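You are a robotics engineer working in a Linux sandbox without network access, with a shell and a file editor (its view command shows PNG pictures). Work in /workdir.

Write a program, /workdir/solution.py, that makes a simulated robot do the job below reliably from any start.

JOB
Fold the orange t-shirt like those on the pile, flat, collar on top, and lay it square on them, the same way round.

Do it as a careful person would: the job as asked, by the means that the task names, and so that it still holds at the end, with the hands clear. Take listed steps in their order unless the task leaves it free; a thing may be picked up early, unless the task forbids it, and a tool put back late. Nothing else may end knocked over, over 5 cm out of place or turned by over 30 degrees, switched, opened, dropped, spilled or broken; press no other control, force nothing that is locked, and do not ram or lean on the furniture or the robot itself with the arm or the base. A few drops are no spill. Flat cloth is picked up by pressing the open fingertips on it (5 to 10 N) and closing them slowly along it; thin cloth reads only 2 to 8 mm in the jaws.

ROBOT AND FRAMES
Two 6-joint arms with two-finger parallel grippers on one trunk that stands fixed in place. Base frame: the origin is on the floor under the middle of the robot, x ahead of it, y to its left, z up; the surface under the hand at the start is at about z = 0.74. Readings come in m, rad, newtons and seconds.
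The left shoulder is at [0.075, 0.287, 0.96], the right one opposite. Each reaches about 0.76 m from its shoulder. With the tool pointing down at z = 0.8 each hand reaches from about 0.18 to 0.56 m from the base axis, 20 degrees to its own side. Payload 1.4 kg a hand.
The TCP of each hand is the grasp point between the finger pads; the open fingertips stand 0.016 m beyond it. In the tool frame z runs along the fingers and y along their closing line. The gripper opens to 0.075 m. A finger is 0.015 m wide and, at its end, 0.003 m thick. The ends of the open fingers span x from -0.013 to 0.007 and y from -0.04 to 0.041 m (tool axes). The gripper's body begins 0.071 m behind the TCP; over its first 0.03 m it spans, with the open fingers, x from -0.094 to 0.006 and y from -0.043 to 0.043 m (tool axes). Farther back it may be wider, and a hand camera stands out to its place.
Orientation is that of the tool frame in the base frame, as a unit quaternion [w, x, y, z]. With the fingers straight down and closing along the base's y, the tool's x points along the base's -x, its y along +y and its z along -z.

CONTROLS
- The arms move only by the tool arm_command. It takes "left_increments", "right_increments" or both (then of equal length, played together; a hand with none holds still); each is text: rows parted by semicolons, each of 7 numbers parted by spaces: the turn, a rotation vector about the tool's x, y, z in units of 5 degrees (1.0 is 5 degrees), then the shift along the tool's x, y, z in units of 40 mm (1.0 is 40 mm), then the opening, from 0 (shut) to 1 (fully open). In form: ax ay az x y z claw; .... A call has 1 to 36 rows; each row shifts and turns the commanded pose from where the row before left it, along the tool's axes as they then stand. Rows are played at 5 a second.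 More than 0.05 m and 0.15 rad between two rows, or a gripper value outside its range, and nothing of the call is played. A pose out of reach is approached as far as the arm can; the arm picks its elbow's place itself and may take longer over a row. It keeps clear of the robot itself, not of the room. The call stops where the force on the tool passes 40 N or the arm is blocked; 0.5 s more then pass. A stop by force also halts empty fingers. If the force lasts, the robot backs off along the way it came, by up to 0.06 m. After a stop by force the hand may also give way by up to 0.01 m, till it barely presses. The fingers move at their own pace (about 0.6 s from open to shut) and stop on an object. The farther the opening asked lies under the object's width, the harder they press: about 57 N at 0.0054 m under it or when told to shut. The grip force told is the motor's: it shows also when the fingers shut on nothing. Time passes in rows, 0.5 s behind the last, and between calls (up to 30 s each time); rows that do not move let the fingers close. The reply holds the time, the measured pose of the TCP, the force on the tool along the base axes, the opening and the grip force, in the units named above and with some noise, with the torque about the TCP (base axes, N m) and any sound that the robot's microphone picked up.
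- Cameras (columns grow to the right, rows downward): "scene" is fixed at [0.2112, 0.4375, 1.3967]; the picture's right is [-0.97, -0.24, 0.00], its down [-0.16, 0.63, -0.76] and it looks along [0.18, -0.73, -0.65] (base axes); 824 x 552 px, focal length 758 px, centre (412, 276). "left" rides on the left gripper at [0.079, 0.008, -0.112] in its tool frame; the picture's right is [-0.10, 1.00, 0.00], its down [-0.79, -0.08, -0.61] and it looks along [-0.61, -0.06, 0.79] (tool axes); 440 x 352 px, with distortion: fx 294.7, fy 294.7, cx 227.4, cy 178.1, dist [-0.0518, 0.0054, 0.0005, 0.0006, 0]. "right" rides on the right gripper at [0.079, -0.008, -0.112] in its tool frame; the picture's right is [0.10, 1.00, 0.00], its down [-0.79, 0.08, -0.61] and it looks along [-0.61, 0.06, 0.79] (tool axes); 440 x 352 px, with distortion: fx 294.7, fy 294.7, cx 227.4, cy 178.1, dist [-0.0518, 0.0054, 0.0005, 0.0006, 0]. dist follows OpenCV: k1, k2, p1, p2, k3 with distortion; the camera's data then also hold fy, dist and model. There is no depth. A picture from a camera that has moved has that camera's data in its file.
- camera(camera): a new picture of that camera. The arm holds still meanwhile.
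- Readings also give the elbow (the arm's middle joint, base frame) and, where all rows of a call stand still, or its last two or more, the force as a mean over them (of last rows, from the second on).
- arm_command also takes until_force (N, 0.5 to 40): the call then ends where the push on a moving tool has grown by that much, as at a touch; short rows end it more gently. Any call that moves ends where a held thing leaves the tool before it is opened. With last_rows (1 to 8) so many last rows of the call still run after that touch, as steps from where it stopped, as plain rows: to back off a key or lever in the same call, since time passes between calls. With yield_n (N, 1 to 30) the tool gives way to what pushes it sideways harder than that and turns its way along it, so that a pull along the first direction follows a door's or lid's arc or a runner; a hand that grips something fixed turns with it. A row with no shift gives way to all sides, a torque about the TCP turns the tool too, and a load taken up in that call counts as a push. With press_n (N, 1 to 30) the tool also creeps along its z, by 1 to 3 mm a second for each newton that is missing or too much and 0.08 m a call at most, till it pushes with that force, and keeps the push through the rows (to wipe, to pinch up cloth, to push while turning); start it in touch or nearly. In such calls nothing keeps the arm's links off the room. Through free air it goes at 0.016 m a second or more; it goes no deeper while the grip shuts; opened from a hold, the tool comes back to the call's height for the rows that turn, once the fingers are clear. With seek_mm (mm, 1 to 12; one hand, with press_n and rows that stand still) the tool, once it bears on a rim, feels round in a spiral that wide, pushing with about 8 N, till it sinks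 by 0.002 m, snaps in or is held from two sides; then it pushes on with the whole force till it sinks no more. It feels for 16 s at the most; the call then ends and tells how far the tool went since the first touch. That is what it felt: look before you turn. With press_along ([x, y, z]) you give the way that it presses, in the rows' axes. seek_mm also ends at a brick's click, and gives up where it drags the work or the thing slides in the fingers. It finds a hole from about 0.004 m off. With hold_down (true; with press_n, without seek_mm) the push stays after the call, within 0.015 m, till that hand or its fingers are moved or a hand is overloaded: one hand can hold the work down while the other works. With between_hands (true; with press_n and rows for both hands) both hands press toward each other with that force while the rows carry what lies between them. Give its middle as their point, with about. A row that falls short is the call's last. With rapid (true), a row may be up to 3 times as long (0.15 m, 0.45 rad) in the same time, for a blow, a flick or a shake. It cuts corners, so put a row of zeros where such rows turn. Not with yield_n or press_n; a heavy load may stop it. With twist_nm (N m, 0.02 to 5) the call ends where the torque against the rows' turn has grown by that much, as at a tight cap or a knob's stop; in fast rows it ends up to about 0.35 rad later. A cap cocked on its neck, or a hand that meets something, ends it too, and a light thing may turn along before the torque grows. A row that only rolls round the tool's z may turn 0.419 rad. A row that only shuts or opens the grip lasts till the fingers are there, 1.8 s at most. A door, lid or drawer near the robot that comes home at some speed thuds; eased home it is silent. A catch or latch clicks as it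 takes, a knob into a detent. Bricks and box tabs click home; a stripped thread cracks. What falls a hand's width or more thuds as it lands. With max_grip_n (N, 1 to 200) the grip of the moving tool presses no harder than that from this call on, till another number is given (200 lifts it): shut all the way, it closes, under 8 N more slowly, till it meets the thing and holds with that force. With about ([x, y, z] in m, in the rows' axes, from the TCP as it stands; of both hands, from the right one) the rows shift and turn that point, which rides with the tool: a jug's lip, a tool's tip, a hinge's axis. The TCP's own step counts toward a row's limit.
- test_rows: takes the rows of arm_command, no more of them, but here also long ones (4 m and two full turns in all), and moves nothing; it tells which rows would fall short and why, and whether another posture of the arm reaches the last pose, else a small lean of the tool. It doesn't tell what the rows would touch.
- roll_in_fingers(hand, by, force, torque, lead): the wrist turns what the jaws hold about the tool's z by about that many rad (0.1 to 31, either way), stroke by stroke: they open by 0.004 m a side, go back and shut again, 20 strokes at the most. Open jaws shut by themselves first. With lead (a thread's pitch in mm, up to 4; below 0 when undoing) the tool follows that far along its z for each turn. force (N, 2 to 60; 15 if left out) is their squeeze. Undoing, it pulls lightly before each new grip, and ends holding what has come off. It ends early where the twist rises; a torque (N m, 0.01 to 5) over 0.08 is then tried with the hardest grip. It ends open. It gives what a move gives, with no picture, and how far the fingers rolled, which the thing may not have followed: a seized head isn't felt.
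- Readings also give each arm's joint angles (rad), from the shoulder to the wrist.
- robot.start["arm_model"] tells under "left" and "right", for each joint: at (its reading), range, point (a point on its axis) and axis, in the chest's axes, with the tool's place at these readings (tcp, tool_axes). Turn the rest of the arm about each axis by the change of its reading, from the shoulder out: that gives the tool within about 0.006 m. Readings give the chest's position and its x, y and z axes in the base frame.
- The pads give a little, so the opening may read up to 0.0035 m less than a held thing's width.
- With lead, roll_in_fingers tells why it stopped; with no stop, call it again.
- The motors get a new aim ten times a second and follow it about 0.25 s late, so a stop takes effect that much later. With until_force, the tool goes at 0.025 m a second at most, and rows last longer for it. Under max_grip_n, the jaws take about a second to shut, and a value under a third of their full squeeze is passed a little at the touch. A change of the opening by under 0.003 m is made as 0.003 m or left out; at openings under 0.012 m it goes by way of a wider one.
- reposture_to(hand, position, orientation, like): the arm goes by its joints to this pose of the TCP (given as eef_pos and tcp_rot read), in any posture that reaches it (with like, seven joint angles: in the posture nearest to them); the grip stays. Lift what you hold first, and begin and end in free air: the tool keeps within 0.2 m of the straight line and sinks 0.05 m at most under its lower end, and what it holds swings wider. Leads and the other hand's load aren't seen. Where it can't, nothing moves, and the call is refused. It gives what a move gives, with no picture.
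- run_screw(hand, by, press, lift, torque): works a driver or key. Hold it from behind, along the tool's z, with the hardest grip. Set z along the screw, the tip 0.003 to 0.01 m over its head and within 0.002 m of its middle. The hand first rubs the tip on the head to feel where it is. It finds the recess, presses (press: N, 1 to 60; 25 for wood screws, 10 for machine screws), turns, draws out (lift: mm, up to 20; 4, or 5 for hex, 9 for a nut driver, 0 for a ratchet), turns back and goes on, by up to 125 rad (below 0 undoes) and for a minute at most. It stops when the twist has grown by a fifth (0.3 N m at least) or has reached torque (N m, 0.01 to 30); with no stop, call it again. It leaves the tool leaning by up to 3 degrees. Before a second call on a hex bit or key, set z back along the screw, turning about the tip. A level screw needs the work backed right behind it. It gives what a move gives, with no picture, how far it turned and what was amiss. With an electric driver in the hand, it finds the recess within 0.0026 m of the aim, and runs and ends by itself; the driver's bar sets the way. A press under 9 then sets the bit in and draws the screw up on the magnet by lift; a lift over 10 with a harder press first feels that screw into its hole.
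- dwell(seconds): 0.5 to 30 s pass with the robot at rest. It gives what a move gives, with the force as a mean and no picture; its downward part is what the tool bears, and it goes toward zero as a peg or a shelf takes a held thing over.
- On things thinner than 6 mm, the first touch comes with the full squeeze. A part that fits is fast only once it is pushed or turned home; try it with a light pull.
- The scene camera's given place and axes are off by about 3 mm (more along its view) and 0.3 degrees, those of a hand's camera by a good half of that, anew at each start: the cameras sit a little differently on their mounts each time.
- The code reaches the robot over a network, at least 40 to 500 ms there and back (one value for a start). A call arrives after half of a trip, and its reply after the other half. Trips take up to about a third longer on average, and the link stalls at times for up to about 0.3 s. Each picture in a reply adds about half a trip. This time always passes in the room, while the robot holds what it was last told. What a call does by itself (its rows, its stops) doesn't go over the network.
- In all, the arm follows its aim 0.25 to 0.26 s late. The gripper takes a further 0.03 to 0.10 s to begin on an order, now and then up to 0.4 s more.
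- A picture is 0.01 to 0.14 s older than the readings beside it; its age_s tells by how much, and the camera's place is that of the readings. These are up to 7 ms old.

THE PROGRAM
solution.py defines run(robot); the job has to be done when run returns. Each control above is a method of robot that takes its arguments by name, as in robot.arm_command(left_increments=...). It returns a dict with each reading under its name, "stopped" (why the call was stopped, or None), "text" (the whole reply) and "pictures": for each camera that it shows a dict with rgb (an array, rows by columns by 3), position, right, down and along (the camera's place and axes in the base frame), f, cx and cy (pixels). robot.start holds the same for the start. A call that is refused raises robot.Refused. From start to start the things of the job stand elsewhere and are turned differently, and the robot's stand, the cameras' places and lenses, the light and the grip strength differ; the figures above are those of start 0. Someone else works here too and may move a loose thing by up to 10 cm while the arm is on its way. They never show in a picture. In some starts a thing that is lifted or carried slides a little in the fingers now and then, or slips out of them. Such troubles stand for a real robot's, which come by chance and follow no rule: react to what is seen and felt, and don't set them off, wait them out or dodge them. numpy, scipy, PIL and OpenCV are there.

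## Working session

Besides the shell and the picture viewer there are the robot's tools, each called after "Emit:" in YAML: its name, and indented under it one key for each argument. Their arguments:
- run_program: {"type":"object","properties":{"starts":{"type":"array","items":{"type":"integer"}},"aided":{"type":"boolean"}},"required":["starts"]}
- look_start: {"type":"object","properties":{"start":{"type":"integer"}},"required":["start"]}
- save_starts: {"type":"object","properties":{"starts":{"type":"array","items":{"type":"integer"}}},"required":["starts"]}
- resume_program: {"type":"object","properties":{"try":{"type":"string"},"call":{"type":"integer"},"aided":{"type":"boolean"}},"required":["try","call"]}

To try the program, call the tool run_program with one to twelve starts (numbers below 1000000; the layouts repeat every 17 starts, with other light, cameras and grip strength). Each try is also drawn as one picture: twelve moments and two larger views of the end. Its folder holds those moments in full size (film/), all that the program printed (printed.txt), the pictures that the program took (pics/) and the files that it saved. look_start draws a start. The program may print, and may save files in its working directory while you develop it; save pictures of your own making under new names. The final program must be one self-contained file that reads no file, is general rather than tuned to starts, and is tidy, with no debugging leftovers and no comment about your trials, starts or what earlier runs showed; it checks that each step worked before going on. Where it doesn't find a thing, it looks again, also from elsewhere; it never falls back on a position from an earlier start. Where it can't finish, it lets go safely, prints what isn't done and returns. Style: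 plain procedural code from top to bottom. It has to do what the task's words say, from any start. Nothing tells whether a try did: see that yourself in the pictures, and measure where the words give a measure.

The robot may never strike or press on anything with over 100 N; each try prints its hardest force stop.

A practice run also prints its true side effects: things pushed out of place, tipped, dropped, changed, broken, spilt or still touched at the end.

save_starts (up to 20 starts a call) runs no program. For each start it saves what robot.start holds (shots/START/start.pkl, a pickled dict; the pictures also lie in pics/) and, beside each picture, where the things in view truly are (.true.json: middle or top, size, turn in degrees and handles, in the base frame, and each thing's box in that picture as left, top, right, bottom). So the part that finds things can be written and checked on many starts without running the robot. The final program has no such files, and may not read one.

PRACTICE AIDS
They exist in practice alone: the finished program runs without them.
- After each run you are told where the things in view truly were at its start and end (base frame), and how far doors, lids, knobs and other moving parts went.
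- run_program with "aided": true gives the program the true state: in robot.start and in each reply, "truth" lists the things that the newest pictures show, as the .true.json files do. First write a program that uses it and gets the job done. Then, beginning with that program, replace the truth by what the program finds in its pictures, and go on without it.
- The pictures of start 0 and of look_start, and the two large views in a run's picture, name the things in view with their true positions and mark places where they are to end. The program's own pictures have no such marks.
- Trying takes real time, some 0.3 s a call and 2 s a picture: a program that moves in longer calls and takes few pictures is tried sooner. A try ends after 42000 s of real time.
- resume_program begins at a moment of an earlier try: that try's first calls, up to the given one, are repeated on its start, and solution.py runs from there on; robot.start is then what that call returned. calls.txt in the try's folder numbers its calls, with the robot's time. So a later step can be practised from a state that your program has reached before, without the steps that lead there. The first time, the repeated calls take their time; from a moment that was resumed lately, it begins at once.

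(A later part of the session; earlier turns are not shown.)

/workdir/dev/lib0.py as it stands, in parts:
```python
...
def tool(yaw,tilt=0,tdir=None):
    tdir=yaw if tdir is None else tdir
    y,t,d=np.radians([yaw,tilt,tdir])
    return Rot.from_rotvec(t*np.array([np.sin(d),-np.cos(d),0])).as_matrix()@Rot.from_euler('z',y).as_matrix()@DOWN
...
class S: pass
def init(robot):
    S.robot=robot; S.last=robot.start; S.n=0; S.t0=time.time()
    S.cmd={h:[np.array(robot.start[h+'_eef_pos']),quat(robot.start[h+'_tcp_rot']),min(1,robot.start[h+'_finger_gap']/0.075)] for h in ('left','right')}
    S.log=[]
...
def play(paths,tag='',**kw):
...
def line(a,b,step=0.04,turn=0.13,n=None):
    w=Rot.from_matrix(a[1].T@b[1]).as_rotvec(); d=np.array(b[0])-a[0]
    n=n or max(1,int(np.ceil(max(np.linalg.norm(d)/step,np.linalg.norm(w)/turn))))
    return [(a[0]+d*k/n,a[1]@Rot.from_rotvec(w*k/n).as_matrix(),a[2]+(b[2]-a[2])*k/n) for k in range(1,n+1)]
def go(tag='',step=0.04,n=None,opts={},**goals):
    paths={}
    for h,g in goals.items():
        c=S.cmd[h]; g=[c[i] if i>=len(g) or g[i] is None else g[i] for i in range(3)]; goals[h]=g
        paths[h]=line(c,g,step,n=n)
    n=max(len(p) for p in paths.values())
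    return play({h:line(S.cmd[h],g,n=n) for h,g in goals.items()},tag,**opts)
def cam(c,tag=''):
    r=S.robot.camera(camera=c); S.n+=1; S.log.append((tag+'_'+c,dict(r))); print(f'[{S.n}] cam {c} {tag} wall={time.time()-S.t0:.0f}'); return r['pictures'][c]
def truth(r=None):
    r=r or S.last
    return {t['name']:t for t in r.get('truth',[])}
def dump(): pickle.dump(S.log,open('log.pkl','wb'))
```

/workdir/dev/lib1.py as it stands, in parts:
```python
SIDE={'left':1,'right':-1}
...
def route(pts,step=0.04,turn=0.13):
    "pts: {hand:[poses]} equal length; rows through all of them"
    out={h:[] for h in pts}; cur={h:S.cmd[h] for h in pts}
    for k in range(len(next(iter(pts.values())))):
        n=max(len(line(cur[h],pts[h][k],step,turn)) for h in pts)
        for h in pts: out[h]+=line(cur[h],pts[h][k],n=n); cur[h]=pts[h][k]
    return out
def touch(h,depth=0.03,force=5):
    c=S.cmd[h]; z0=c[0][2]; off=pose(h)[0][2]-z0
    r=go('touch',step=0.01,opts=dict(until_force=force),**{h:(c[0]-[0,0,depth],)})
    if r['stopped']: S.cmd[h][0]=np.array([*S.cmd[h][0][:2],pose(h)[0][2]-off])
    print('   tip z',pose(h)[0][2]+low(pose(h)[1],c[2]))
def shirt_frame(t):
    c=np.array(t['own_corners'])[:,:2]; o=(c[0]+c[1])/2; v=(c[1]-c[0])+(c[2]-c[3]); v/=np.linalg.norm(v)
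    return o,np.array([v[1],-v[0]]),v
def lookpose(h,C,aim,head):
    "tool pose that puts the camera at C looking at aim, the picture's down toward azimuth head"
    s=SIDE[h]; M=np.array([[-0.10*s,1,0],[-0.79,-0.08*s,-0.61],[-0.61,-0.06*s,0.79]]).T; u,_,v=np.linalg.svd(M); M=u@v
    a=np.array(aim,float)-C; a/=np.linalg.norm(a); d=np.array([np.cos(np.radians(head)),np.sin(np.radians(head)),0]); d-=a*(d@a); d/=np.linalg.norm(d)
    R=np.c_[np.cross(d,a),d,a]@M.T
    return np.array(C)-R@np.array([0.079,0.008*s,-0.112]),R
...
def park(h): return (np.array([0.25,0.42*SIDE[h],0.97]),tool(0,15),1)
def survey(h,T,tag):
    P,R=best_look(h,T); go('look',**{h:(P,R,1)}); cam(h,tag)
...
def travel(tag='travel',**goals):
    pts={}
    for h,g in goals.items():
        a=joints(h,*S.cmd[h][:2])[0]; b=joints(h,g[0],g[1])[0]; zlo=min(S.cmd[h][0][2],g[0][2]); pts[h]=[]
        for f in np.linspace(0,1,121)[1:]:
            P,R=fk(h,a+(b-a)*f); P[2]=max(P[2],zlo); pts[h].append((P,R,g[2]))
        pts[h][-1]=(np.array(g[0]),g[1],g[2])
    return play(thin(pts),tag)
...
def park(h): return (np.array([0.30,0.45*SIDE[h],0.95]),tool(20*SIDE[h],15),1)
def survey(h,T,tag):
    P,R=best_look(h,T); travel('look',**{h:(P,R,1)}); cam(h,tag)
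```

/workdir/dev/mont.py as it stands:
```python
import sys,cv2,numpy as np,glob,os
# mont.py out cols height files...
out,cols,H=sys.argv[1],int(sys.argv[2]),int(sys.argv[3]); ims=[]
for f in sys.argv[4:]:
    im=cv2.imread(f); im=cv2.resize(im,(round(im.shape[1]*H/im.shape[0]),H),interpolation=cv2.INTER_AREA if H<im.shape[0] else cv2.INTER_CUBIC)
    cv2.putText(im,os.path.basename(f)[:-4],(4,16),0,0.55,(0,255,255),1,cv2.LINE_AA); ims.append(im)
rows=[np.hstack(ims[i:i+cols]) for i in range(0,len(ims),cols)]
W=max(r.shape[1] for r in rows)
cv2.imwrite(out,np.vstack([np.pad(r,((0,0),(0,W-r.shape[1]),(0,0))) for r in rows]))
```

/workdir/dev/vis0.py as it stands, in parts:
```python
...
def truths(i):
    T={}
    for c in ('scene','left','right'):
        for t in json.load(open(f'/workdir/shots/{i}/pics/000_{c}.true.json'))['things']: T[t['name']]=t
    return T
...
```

View /tmp/a.png

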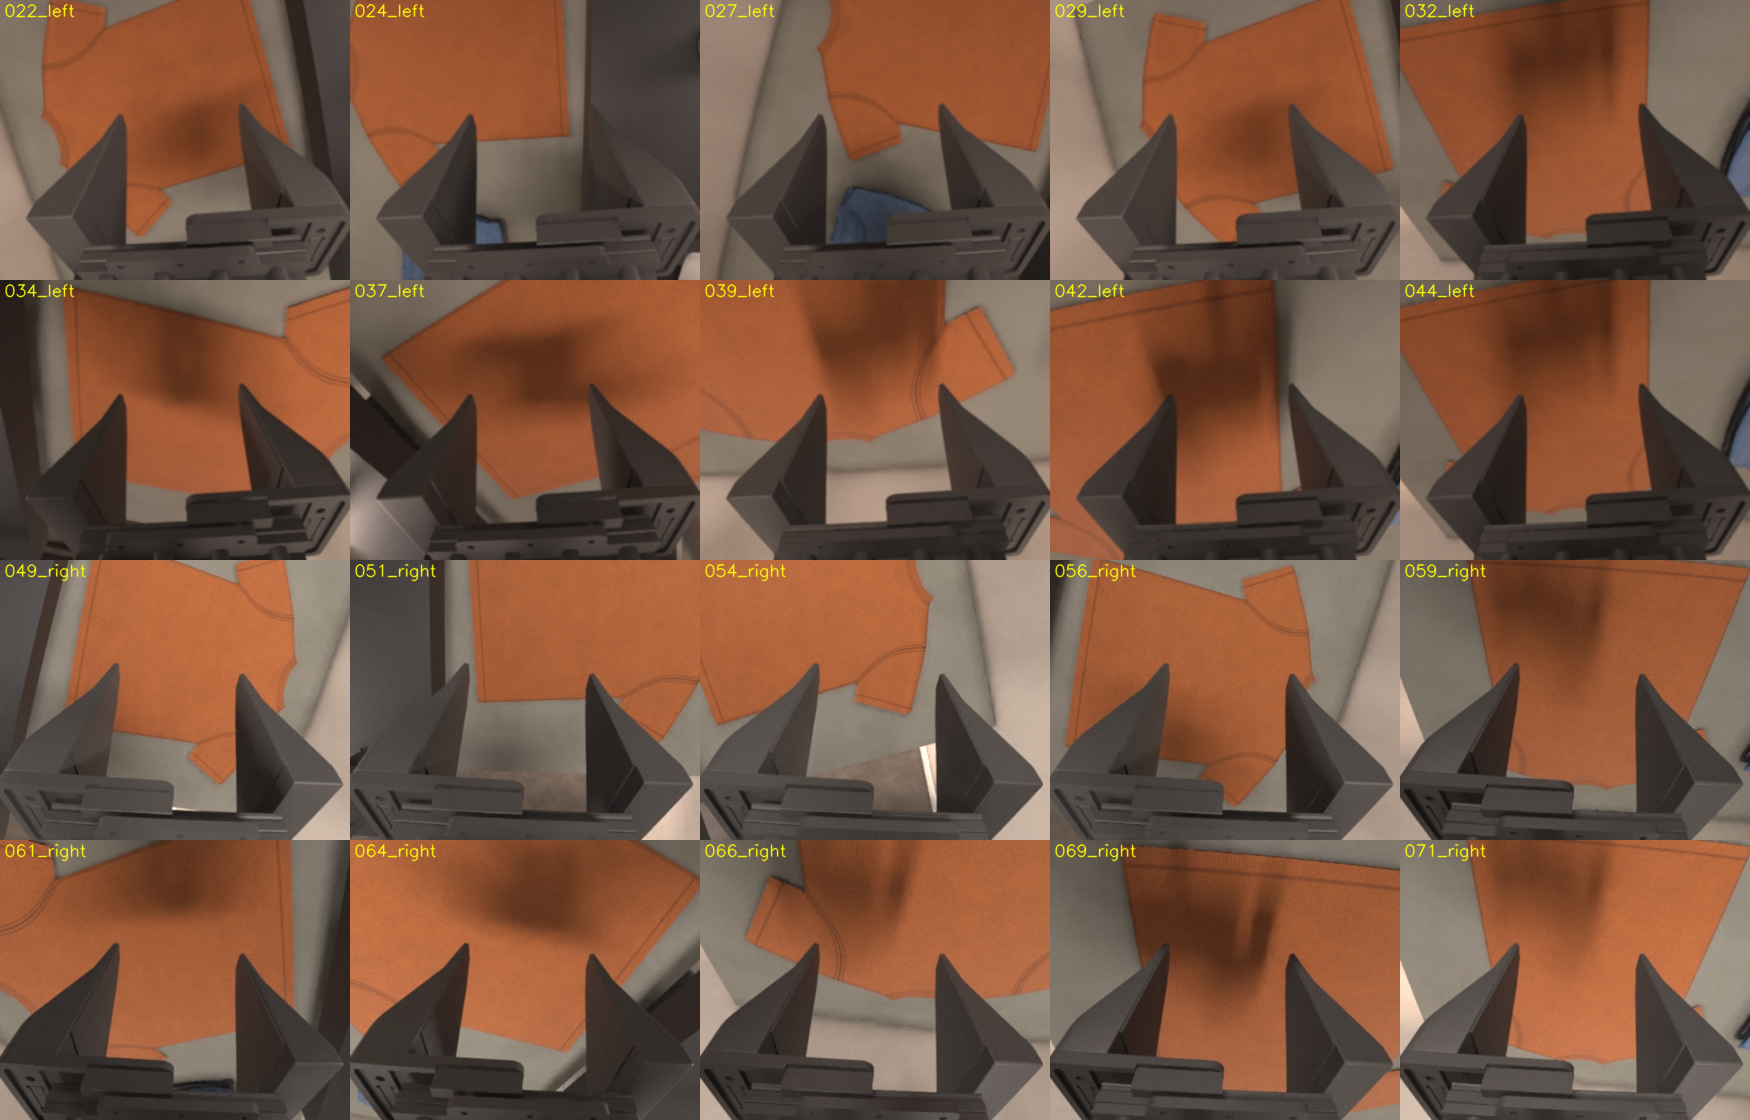

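```bash
cd /workdir/dev; cat > lib2.py <<'EOF'
def joints(h,P,R):
    x,y,z=R[...,0],R[...,1],R[...,2]
    W=np.asarray(P)-0.1664*z-0.0439*x-[0.06,0.3*SIDE[h],0.96]
    az=np.arctan2(W[...,1],W[...,0]); c,s=np.cos(az),np.sin(az)
    pitch=np.arctan2(-z[...,2],z[...,0]*c+z[...,1]*s); yaw=np.arcsin(np.clip(z[...,1]*c-z[...,0]*s,-1,1))
    up=np.stack([np.sin(pitch)*c,np.sin(pitch)*s,np.cos(pitch)],-1)
    roll=np.arctan2((y*up).sum(-1),-(x*up).sum(-1))
    r=np.hypot(W[...,0],W[...,1])-0.02-0.074*np.cos(pitch); hz=W[...,2]+0.074*np.sin(pitch); L=np.hypot(r,hz)
    a,b=0.264,0.2523; Lc=np.clip(L,0.05,a+b-1e-6); el=np.arctan2(hz,r)
    ua=el+np.arccos(np.clip((a*a+Lc*Lc-b*b)/(2*a*Lc),-1,1)); fa=el-np.arccos(np.clip((b*b+Lc*Lc-a*a)/(2*b*Lc),-1,1))-0.2409
    return np.stack([az,np.pi/2-ua,ua-fa,pitch+fa,yaw,roll],-1),L
BODY=np.array([[x,y,z,0.004] for x in (-0.094,0.01) for y in (-0.06,0.06) for z in (-0.071,-0.10)]+[[0.007,0,0.016,0.002],[0.079,0,-0.112,0.028],[-0.044,0,-0.166,0.05],[-0.044,0,-0.24,0.05]])
def feasible(h,P,R,floor=0.745):
    q,L=joints(h,P,R)
    ok=(L>0.14)&(L<0.507)&(np.abs(q[...,3])<1.48)&(np.abs(q[...,4])<1.42)&(np.abs(q[...,5])<2.0)&(q[...,1]>-1.2)
    B=np.asarray(P)[...,None,:]+np.einsum('...ij,kj->...ki',R,BODY[:,:3]); r=BODY[:,3]
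    ok&=((B[...,0]-r>0.165)|(B[...,2]-r>0.856)).all(-1)
    ok&=(B[...,2]-r>floor+0.005)[...,r!=0.002].all(-1)
    return ok
def at(P,R,g=0):
    tips=np.array([[x,y,0.016] for x in (-0.013,0.007) for y in (-g*0.0375-0.002,g*0.0375+0.002)])
    o=R@np.array([-0.003,0,0.016]); o[...,2]=(R[...,2,:]@tips.T).min(-1)
    return np.asarray(P)-o
_g=np.arange(-72,73,4.0); TURNS=np.stack(np.meshgrid(_g,_g,_g),-1).reshape(-1,3); TURNS=TURNS[np.argsort((TURNS**2).sum(1),kind='stable')][:26000]
TURNM=Rot.from_rotvec(np.radians(TURNS)).as_matrix()
def near_pose(h,tip,R,g=0,floor=0.745):
    for i in (slice(0,1),slice(1,600),slice(600,6000),slice(6000,None)):
        Q=TURNM[i]@R; P=at(tip,Q,g); ok=np.flatnonzero(feasible(h,P,Q,floor))
        if len(ok): return P[ok[0]],Q[ok[0]],g
    raise RuntimeError(f'no pose {h} {tip}')
def pinch_pose(h,tip,yaw,g,swing=30,tilt0=0,rise=0.03):
    for _,d,t in sorted((1.5*abs(d)+abs(t-tilt0),d,t) for d in range(-swing,swing+1,3) for t in range(-24,49,3)):
        R=tool(yaw+d,t); P=at(tip,R,g)
        if feasible(h,P-[0,0,0.004],R,0.735) and feasible(h,P+[0,0,rise],R):
            print('   pinch pose',h,np.array(tip),'yaw',round(yaw+d),'tilt',t); return R
    raise RuntimeError(f'no pinch {h} {tip}')
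def best_look(h,T,top=1.25):
    best=None; T=np.array(T,float); s=SIDE[h]
    for head in range(-150,151,15):
        e=np.array([np.cos(np.radians(head)),np.sin(np.radians(head)),0]); n=np.array([-e[1],e[0],0])
        for z in np.arange(top,1.0,-0.03):
            for b in (-0.1,-0.05,0,0.05,0.1,0.15,0.2):
                for sd in (-0.18,-0.12,-0.06,0,0.06,0.12,0.18):
                    sc=z-2.0*(b*b+sd*sd)-0.0002*abs(head)-0.3*(head*s*np.sign(0.3-T[1]*s+0.1)<-100)*0
                    if best and sc<best[0]: continue
                    C=np.array([T[0],T[1],z])-b*e+sd*n
                    P,R=lookpose(h,C,T+e*0.16*(z-0.74),head)
                    if feasible(h,P,R) and abs(joints(h,P,R)[0][3])<1.42 and abs(joints(h,P,R)[0][5])<1.93 and P[0]>0.2: best=(sc,P,R,C,head)
    return best[1],best[2]
EOF
cat > e2.py <<'EOF'
VF=0.107
def pinch(h):
    cam(h,'over'); touch(h,0.04)
    c=S.cmd[h]; d=[c[0]-[0,0,0.004],c[1],c[2]]
    play({h:[tuple(d)]+line(d,[d[0],d[1],0],n=6)},'close'); cam(h,'closed')
def side_fold(s,o,u,v):
    far,near=('left','right') if s>0 else ('right','left')
    W=lambda a,b,z=0.742: np.r_[o+a*u+s*b*v,z]
    yaw=np.degrees(np.arctan2(u[1],u[0]))
    G={far:0.036,near:0.030}; A={far:(0.358,0.243),near:(0.022,0.170)}
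    R={h:pinch_pose(h,W(*A[h]),yaw,G[h]/0.075) for h in G}
    over=lambda h,z: (at(W(*A[h],z),R[h],G[h]/0.075),R[h],G[h]/0.075)
    wait=near_pose(far,W(0.33,0.40,0.86),tool(yaw,25),G[far]/0.075)
    travel(**{far:wait,near:near_pose(near,W(*A[near],0.81),R[near],G[near]/0.075)}); go('down',**{near:over(near,0.765)}); pinch(near)
    def arc(h,f):
        w=A[h][1]-G[h]/2-VF; a=np.pi*f
        b=VF+w*np.cos(a)+G[h]/2*(1-f)**2; z=0.748+0.012*f+w*(0.75 if h==far else 0.9)*np.sin(a)
        P=W(A[h][0],b,z)
        return near_pose(h,P,R[h] if h==far else tool(yaw,min(42,20+45*f),yaw+90*s))
    play(route({near:[arc(near,0.17),arc(near,0.33)],far:[wait,wait]}),'lean')
    play(route({far:[near_pose(far,W(*A[far],0.80),R[far],G[far]/0.075),over(far,0.765)]}),'over'); pinch(far)
    pts={h:[arc(h,f if h==far else max(f,0.33)) for f in np.linspace(0,1,7)[1:]] for h in G}
    play(route(pts,0.03),'fold')
    for h in G: cam(h,'folded')
    pts={}
    for h in G:
        p,Q,_=S.cmd[h]; d=np.r_[-s*v,0]; e=-Q[:,2]
        pts[h]=[(p,Q,0.15),(p+d*0.004+[0,0,0.003],Q,0.3),(p+d*0.01+e*0.025,Q,0.35),(p+d*0.01+e*0.08+[0,0,0.02],Q,0.35)]
    play(route(pts,0.03),'release')
def run(robot):
    init(robot); t=truth(); o,u,v=shirt_frame(t['orange t-shirt'])
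    side_fold(1,o,u,v)
    travel(left=park('left'),right=park('right')); cam('scene','fold1')
    survey('right',np.r_[o+0.22*u,0.74],'fold1'); travel(right=park('right'))
    side_fold(-1,o,u,v)
    travel(left=park('left'),right=park('right'))
    survey('right',np.r_[o+0.22*u,0.74],'fold2')
    travel(right=park('right')); cam('scene','fold2')
    dump()
EOF
cat > fake.py <<'EOF'
# dry run: a stand-in robot that follows commands exactly, to catch crashes and bad rows
import sys,pickle,runpy,numpy as np
from scipy.spatial.transform import Rotation as Rot
sys.path.insert(0,'/workdir/dev'); from vis0 import truths
class Fake:
    Refused=RuntimeError
    def __init__(s,i):
        s.start=pickle.load(open(f'/workdir/shots/{i}/start.pkl','rb')); s.start['truth']=list(truths(i).values()); s.r=dict(s.start); s.r['text']='t: 0'; s.rows=0
    def arm_command(s,**k):
        r=dict(s.r); r['stopped']=None; n=0
        for h in ('left','right'):
            if h+'_increments' not in k: continue
            p=np.array(r[h+'_eef_pos']); q=r[h+'_tcp_rot']; R=Rot.from_quat([*q[1:],q[0]]); rows=k[h+'_increments'].split(';'); n=len(rows); assert n<=36
            for row in rows:
                a=np.array(row.split(),float); assert np.linalg.norm(a[:3])*np.radians(5)<0.1501 and np.linalg.norm(a[3:6])*0.04<0.0501 and 0<=a[6]<=1,(h,row)
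                p=p+R.apply(a[3:6]*0.04); R=R*Rot.from_rotvec(np.radians(a[:3]*5))
                if 'until_force' in k and p[2]<0.76: p[2]=0.758; r['stopped']='stopped'; break
            q=R.as_quat(); r[h+'_eef_pos']=list(p); r[h+'_tcp_rot']=[q[3],*q[:3]]; r[h+'_finger_gap']=max(0.004,a[6]*0.075)
        r['t']+=0.2*n+0.7; s.r=r; return r
    def camera(s,camera): return dict(s.r)
if __name__=='__main__':
    runpy.run_path('/workdir/solution.py')['run'](Fake(int(sys.argv[1])))
EOF
cat lib0.py lib1.py lib2.py e2.py > ../solution.py; python3 fake.py 15 | cut -c1-90
```

```text
   pinch pose left [0.5949 0.2364 0.742 ] yaw -1 tilt 15
   pinch pose right [0.2579 0.1682 0.742 ] yaw -19 tilt -6
[1] travel t=2.5 wall=0 left p=[0.5597 0.3939 0.8775] err=[-0.0007  0.0004 -0.    ] rot=[-
[1] travel t=2.5 wall=0 right p=[0.2555 0.1686 0.8269] err=[ 0.0005 -0.0001  0.0001] rot=[
[2] down t=3.6 wall=0 right p=[0.2567 0.1686 0.7823] err=[ 0.0007 -0.0003  0.0003] rot=[-0
[3] cam right over wall=0
[4] touch t=5.3 wall=0 right p=[0.2567 0.1686 0.758 ] err=[ 0.0012 -0.0005 15.7288] rot=[-
   tip z 0.7407287708901164
[5] close t=7.4 wall=0 right p=[0.2567 0.1686 0.754 ] err=[ 0.0011 -0.0004  0.0004] rot=[-
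[6] cam right closed wall=0
[7] lean t=9.3 wall=0 right p=[0.2543 0.1272 0.8034] err=[ 0.0016 -0.0006  0.0007] rot=[ 0
[7] lean t=9.3 wall=0 left p=[0.5597 0.3939 0.8775] err=[-0.0007  0.0004 -0.    ] rot=[-0.
[8] over t=11.2 wall=0 left p=[0.5879 0.2365 0.7823] err=[-0.0013  0.0003  0.0002] rot=[-0
[9] cam left over wall=0
[10] touch t=12.9 wall=0 left p=[0.5879 0.2365 0.758 ] err=[-0.0007  0.0003 15.7335] rot=[
   tip z 0.7407334423615933
[11] close t=15.0 wall=0 left p=[0.5879 0.2365 0.754 ] err=[-0.0006  0.0003  0.0003] rot=[
[12] cam left closed wall=0
[13] fold t=18.7 wall=0 left p=[ 0.5814 -0.0146  0.7775] err=[-0.0016  0.0002 -0.    ] rot
[13] fold t=18.7 wall=0 right p=[0.2556 0.0464 0.7749] err=[ 0.0019 -0.0009  0.0012] rot=[
[14] cam left folded wall=0
[15] cam right folded wall=0
[16] release t=20.6 wall=0 left p=[ 0.5451 -0.0088  0.867 ] err=[-0.0019 -0.0001 -0.0005] 
[16] release t=20.6 wall=0 right p=[ 0.2667 -0.0168  0.8536] err=[ 0.0015 -0.0006  0.0006]
[17] travel t=24.1 wall=0 left p=[0.3  0.45 0.95] err=[-0.0007  0.0002 -0.0007] rot=[-0.  
[17] travel t=24.1 wall=0 right p=[ 0.3  -0.45  0.95] err=[ 0.0031 -0.0006  0.0005] rot=[0
[18] cam scene fold1 wall=0
[19] look t=27.0 wall=0 right p=[ 0.3719 -0.0426  1.1173] err=[ 0.0014 -0.0005  0.0007] ro
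[20] cam right fold1 wall=0
[21] travel t=29.9 wall=0 right p=[ 0.3  -0.45  0.95] err=[ 0.004  -0.0012 -0.0002] rot=[ 
   pinch pose right [ 0.588  -0.2496  0.742 ] yaw -1 tilt 12
   pinch pose left [ 0.2531 -0.1718  0.742 ] yaw 17 tilt -9
[22] travel t=34.2 wall=1 right p=[ 0.5483 -0.406   0.8775] err=[0.0034 0.0005 0.0002] rot
[22] travel t=34.2 wall=1 left p=[ 0.2515 -0.1719  0.8275] err=[-0.0017  0.0011 -0.0007] r
[23] down t=35.3 wall=1 left p=[ 0.2526 -0.1719  0.7828] err=[-0.002   0.0013 -0.0003] rot
[24] cam left over wall=1
[25] touch t=37.0 wall=1 left p=[ 0.2526 -0.1719  0.758 ] err=[-0.0017  0.0014 15.1633] ro
   tip z 0.7401633276831571
[26] close t=39.1 wall=1 left p=[ 0.2526 -0.1719  0.754 ] err=[-0.0018  0.0013 -0.0004] ro
[27] cam left closed wall=1
[28] lean t=41.0 wall=1 left p=[ 0.2507 -0.1308  0.8034] err=[-0.0021  0.0011 -0.0006] rot
[28] lean t=41.0 wall=1 right p=[ 0.5483 -0.406   0.8775] err=[0.0034 0.0005 0.0002] rot=[
[29] over t=42.9 wall=1 right p=[ 0.5817 -0.2495  0.7821] err=[ 0.0025  0.0004 -0.    ] ro
[30] cam right over wall=1
[31] touch t=44.6 wall=1 right p=[ 0.5818 -0.2495  0.758 ] err=[ 0.0027  0.0004 15.8943] r
   tip z 0.7408942411976721
[32] close t=46.7 wall=1 right p=[ 0.5818 -0.2495  0.754 ] err=[0.0027 0.0004 0.0002] rot=
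[33] cam right closed wall=1
[34] fold t=50.4 wall=1 right p=[0.5815 0.0026 0.7775] err=[ 0.0015 -0.0002  0.001 ] rot=[
[34] fold t=50.4 wall=1 left p=[ 0.2542 -0.0498  0.774 ] err=[-0.0015  0.0012  0.0002] rot
[35] cam right folded wall=1
[36] cam left folded wall=1
[37] release t=52.3 wall=1 right p=[0.5441 0.0024 0.8675] err=[ 0.001  -0.001   0.0012] ro
[37] release t=52.3 wall=1 left p=[0.2666 0.0128 0.853 ] err=[-0.0018  0.0012  0.0005] rot
[38] travel t=55.6 wall=1 left p=[0.3  0.45 0.95] err=[-0.0007  0.0007 -0.0004] rot=[-0.  
[38] travel t=55.6 wall=1 right p=[ 0.3  -0.45  0.95] err=[ 0.0025 -0.0021  0.0009] rot=[0
[39] look t=58.5 wall=1 right p=[ 0.3719 -0.0426  1.1173] err=[ 0.0009 -0.0019  0.0008] ro
[40] cam right fold2 wall=1
[41] travel t=61.4 wall=1 right p=[ 0.3  -0.45  0.95] err=[ 0.0034 -0.0027  0.0002] rot=[ 
[42] cam scene fold2 wall=1
```

Emit:
run_program:
  starts: [15]
  aided: true

```text
start 15: the program ran to its end; ended at 78 s after 42 calls; force stops 0; side effects: none; picture: runs/007_start15/film.png
truly, at the start (base frame, m): orange t-shirt middle [0.493, -0.005, 0.742], its own corners (two of the hem, then the upper outer ends) [[0.231, -0.184, 0.742], [0.236, 0.181, 0.743], [0.624, 0.267, 0.743], [0.616, -0.282, 0.743]], the middle of its top edge [0.717, -0.009, 0.742], 100% lying open; folded blue t-shirt middle [0.515, 0.451, 0.771], turned -72.0 degrees; folded grey t-shirt middle [0.517, 0.458, 0.75], turned -74.0 degrees
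truly, at the end (base frame, m): orange t-shirt middle [0.486, -0.013, 0.747], its own corners (two of the hem, then the upper outer ends) [[0.236, -0.059, 0.757], [0.234, 0.093, 0.748], [0.604, -0.013, 0.752], [0.603, -0.014, 0.774]], the middle of its top edge [0.708, -0.016, 0.742], 59% lying open; folded blue t-shirt middle [0.515, 0.451, 0.771], turned -72.0 degrees; folded grey t-shirt middle [0.517, 0.458, 0.75], turned -74.0 degrees
0631  7.3818 -3.3173] rot=[3.5 1.6 1.7] F=[1.8, -1.4, -1.1] gap=0.0018 gf=53.8 stop=None
[28] lean t=52.3 wall=359 right p=[ 0.5383 -0.4119  0.8826] err=[-9.9981 -5.8821  5.1407] rot=[-1.   0.4 -1.5] F=[-1.1, -0.7, -0.2] gap=0.036 gf=0.0 stop=None
[29] over t=54.3 wall=389 right p=[ 0.579  -0.2553  0.786 ] err=[-2.7475 -5.8222  3.8943] rot=[-0.6 -0.9 -0.4] F=[-4.9, -0.4, 0.4] gap=0.036 gf=0.1 stop=None
[30] cam right over wall=394
[31] touch t=57.0 wall=429 right p=[ 0.5759 -0.2561  0.7615] err=[-5.8475 -6.6222 19.3943] rot=[-0.6  0.3 -0.9] F=[-5.0, -0.2, 0.8] gap=0.036 gf=0.1 stop=stopped in row 5 (right hand): the force on the tool changed by as much as was asked; the commanded pose now lies on the row's line, as far along as the tool got
   !! ["stopped in row 5 (right hand): the force on the tool changed by as much as was asked; the commanded pose now lies on the row's line, as far along as the tool got"]
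   tip z 0.7441916658172392
[32] close t=60.0 wall=472 right p=[ 0.5749 -0.2547  0.7597] err=[-6.8475 -5.2222  6.0943] rot=[-0.   0.2 -1.3] F=[-6.2, 0.6, 4.2] gap=0.002 gf=53.9 stop=None
[33] cam right closed wall=476
[34] fold t=64.2 wall=548 right p=[ 0.578  -0.0066  0.7776] err=[-3.4719 -9.1525  0.0785] rot=[-1.1  1.2 -0.4] F=[-5.4, -3.7, 2.4] gap=0.0018 gf=53.7 stop=None
[34] fold t=64.2 wall=548 left p=[ 0.2536 -0.0464  0.7756] err=[-0.5672  3.4257  1.5547] rot=[2.7 1.1 3. ] F=[-1.2, 0.3, 0.7] gap=0.0018 gf=54.4 stop=None
[35] cam right folded wall=551
[36] cam left folded wall=555
[37] release t=67.1 wall=573 right p=[ 0.5463 -0.0015  0.8622] err=[ 2.1773 -3.858  -5.2536] rot=[-0.5  0.2 -0.7] F=[5.5, 2.2, 0.5] gap=0.0257 gf=0.1 stop=None
[37] release t=67.1 wall=573 left p=[0.2681 0.0114 0.8541] err=[ 1.4617 -1.3826  1.0609] rot=[1.5 0.1 2.2] F=[0.0, 0.4, -1.6] gap=0.0257 gf=0.2 stop=None
[38] travel t=70.5 wall=575 left p=[0.2964 0.4464 0.9629] err=[-3.6 -3.6 12.9] rot=[ 0.6 -0.1  2.1] F=[0.4, 0.3, -1.8] gap=0.0745 gf=0.0 stop=None
[38] travel t=70.5 wall=575 right p=[ 0.2911 -0.4492  0.9571] err=[-8.9  0.8  7.1] rot=[-1.5  0.6 -2.5] F=[1.3, -0.8, 0.6] gap=0.075 gf=0.1 stop=None
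[39] look t=73.9 wall=577 right p=[ 0.3742 -0.0411  1.117 ] err=[ 2.262   1.5123 -0.261 ] rot=[-1.5 -1.  -0.7] F=[-2.6, -1.4, -2.6] gap=0.075 gf=0.0 stop=None
[40] cam right fold2 wall=577
[41] travel t=77.2 wall=579 right p=[ 0.2896 -0.4446  0.957 ] err=[-10.4   5.4   7. ] rot=[ 0.4  0.6 -3.1] F=[1.8, -0.8, 0.4] gap=0.075 gf=0.0 stop=None
[42] cam scene fold2 wall=580
```

```bash
cd /workdir/runs/007_start15; grep -v '!!' printed.txt | cut -c1-210 | head -40; cd pics;  python3 /workdir/dev/mont.py /tmp/a.png 4 352 $(ls *.png | tail -n +4)
```

```text
   pinch pose left [0.5949 0.2364 0.742 ] yaw -1 tilt 15
   pinch pose right [0.2579 0.1682 0.742 ] yaw -19 tilt -6
[1] travel t=2.6 wall=2 left p=[0.5538 0.3945 0.878 ] err=[-5.8755  0.5988  0.5407] rot=[0.1 1.1 0.8] F=[-3.8, -1.7, -1.0] gap=0.036 gf=0.0 stop=None
[1] travel t=2.6 wall=2 right p=[0.2567 0.1683 0.8277] err=[ 1.1544 -0.2928  0.8316] rot=[-0.1 -0.5  1. ] F=[-2.7, -5.1, -0.3] gap=0.0305 gf=0.1 stop=None
[2] down t=3.8 wall=2 right p=[0.2582 0.167  0.7839] err=[ 1.5256 -1.5928  1.6288] rot=[-0.7 -0.8 -0.4] F=[-0.9, -0.6, 1.5] gap=0.0305 gf=0.0 stop=None
[3] cam right over wall=3
[4] touch t=6.2 wall=16 right p=[0.2561 0.1694 0.7669] err=[-0.5744  0.8072 24.6288] rot=[ 0.   0.  -0.4] F=[-2.1, -4.6, 1.2] gap=0.0305 gf=0.1 stop=stopped in row 4 (right hand): the force on the tool changed 
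   tip z 0.7496133247210758
[5] close t=9.5 wall=57 right p=[0.256  0.1716 0.7647] err=[-0.6744  3.0072  3.4288] rot=[ 0.7  0.4 -0.5] F=[3.6, 3.4, 6.6] gap=0.0 gf=41.9 stop=None
[6] cam right closed wall=60
[7] lean t=11.9 wall=82 right p=[0.2526 0.12   0.7959] err=[-1.733  -7.2413 -7.5173] rot=[-3.   1.  -1.4] F=[1.4, 1.8, -1.6] gap=0.0 gf=41.6 stop=None
[7] lean t=11.9 wall=82 left p=[0.5558 0.3947 0.878 ] err=[-3.8755  0.7988  0.5407] rot=[0.2 0.5 0.5] F=[0.5, 0.6, 1.0] gap=0.036 gf=0.0 stop=None
[8] over t=13.9 wall=84 left p=[0.58   0.2367 0.7857] err=[-7.8815  0.2159  3.4335] rot=[-0.1  1.4 -0.4] F=[-0.8, 0.3, 0.5] gap=0.036 gf=0.1 stop=None
[9] cam left over wall=84
[10] touch t=16.7 wall=102 left p=[0.5821 0.2363 0.7617] err=[-5.7815 -0.1841 19.4335] rot=[-0.1  0.9 -0.2] F=[4.5, -0.8, 3.7] gap=0.036 gf=0.2 stop=stopped in row 5 (left hand): the force on the tool changed b
   tip z 0.7444397901284728
[11] close t=19.1 wall=142 left p=[0.5841 0.2368 0.7605] err=[-3.7815  0.3159  6.2335] rot=[-0.1  0.5 -0.1] F=[0.9, -0.3, 6.3] gap=0.0027 gf=53.8 stop=None
[12] cam left closed wall=148
[13] fold t=23.4 wall=208 left p=[ 0.5783 -0.0095  0.7805] err=[-3.0951  5.1161  3.03  ] rot=[1.4 0.3 0.2] F=[-0.1, 0.6, 1.1] gap=0.0025 gf=54.0 stop=None
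[13] fold t=23.4 wall=208 right p=[0.2553 0.0429 0.7716] err=[-0.318  -3.4834 -3.2818] rot=[-1.7  0.  -1.7] F=[-1.8, -1.1, 1.4] gap=0.0 gf=41.6 stop=None
[14] cam left folded wall=212
[15] cam right folded wall=217
[16] release t=27.0 wall=243 left p=[ 0.5473 -0.0097  0.866 ] err=[ 2.242  -0.8708 -1.0454] rot=[-0.3 -0.2 -0.1] F=[4.6, -3.1, 0.3] gap=0.0257 gf=0.0 stop=None
[16] release t=27.0 wall=243 right p=[ 0.2684 -0.0167  0.8495] err=[ 1.6873  0.0742 -4.1005] rot=[-1.1 -0.5 -1.9] F=[-0.9, 1.1, -1.2] gap=0.0265 gf=0.0 stop=None
[17] travel t=30.6 wall=245 left p=[0.2983 0.4499 0.9545] err=[-1.7 -0.1  4.5] rot=[0.6 0.4 1.2] F=[3.1, 1.0, 0.2] gap=0.075 gf=0.1 stop=None
[17] travel t=30.6 wall=245 right p=[ 0.2953 -0.4497  0.9527] err=[-4.7  0.3  2.7] rot=[-0.3 -0.3 -1.2] F=[0.2, 0.0, -1.2] gap=0.075 gf=0.1 stop=None
[18] cam scene fold1 wall=247
[19] look t=34.4 wall=249 right p=[ 0.3721 -0.0424  1.1144] err=[ 0.162   0.2123 -2.861 ] rot=[-1.3 -1.1  0.1] F=[-2.2, -0.7, -1.8] gap=0.075 gf=0.0 stop=None
[20] cam right fold1 wall=249
[21] travel t=37.8 wall=251 right p=[ 0.2912 -0.4464  0.9547] err=[-8.8  3.6  4.7] rot=[ 0.5  0.6 -2.3] F=[2.0, -1.8, 0.9] gap=0.075 gf=0.0 stop=None
   pinch pose right [ 0.588  -0.2496  0.742 ] yaw -1 tilt 12
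   pinch pose left [ 0.2531 -0.1718  0.742 ] yaw 17 tilt -9
[22] travel t=42.2 wall=254 right p=[ 0.5379 -0.4118  0.8822] err=[-10.3981  -5.7821   4.7407] rot=[-1.   0.5 -1.5] F=[-4.2, 0.8, 0.3] gap=0.036 gf=0.1 stop=None
[22] travel t=42.2 wall=254 left p=[ 0.2534 -0.1743  0.8343] err=[ 1.8935 -2.3684  6.8453] rot=[-0.6 -0.3 -0.3] F=[-0.3, 2.7, 1.9] gap=0.0302 gf=0.0 stop=None
[23] down t=43.4 wall=255 left p=[ 0.253  -0.1715  0.7887] err=[0.3595 0.4316 5.8633] rot=[ 1.  -0.1  1.1] F=[-3.0, 3.6, 0.9] gap=0.0302 gf=0.1 stop=None
[24] cam left over wall=256
[25] touch t=46.0 wall=267 left p=[ 0.2512 -0.1732  0.7676] err=[-1.4405 -1.2684 24.7633] rot=[-0.1  1.3  1.1] F=[3.0, -4.0, 3.2] gap=0.0302 gf=0.1 stop=stopped in row 5 (left hand): the force on the tool chang
   tip z 0.7494556155297912
[26] close t=49.9 wall=320 left p=[ 0.2519 -0.1759  0.7664] err=[-0.7405 -3.9684  8.6633] rot=[-0.5  1.   0.8] F=[-2.7, 5.0, 2.9] gap=0.002 gf=53.5 stop=None
[27] cam left closed wall=325
```

View /tmp/a.png

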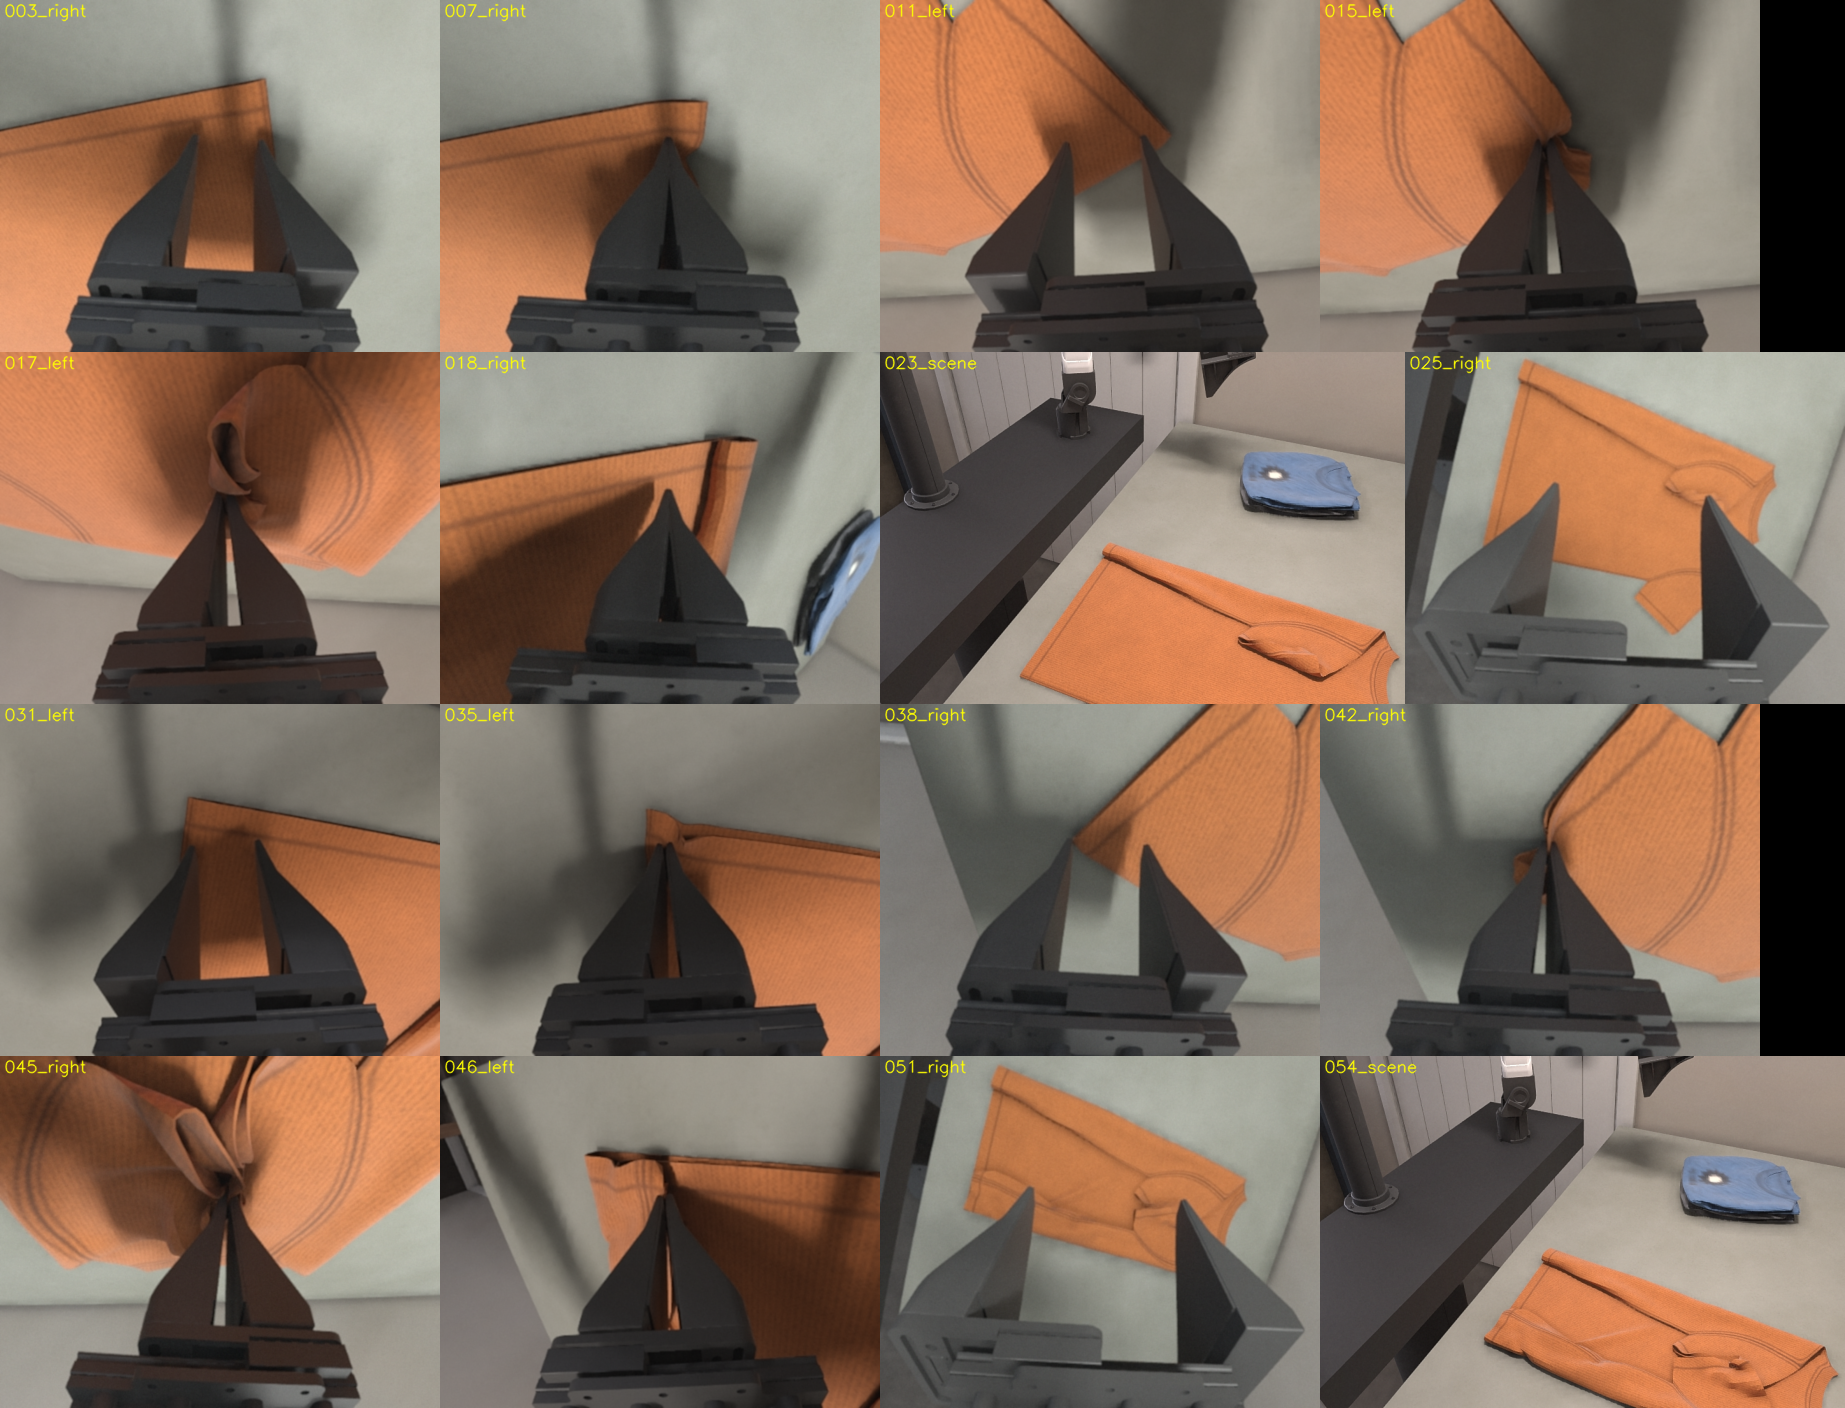

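```bash
cd /workdir/runs/007_start15/pics; python3 -c "
import cv2,numpy as np
a=cv2.imread('023_scene.png')[270:552,200:824]; b=cv2.imread('054_scene.png')[270:552,200:824]
cv2.imwrite('/tmp/a.png',cv2.resize(np.vstack([a,b]),None,fx=2.2,fy=2.2,interpolation=cv2.INTER_CUBIC))"
```

```text
(no output)
```

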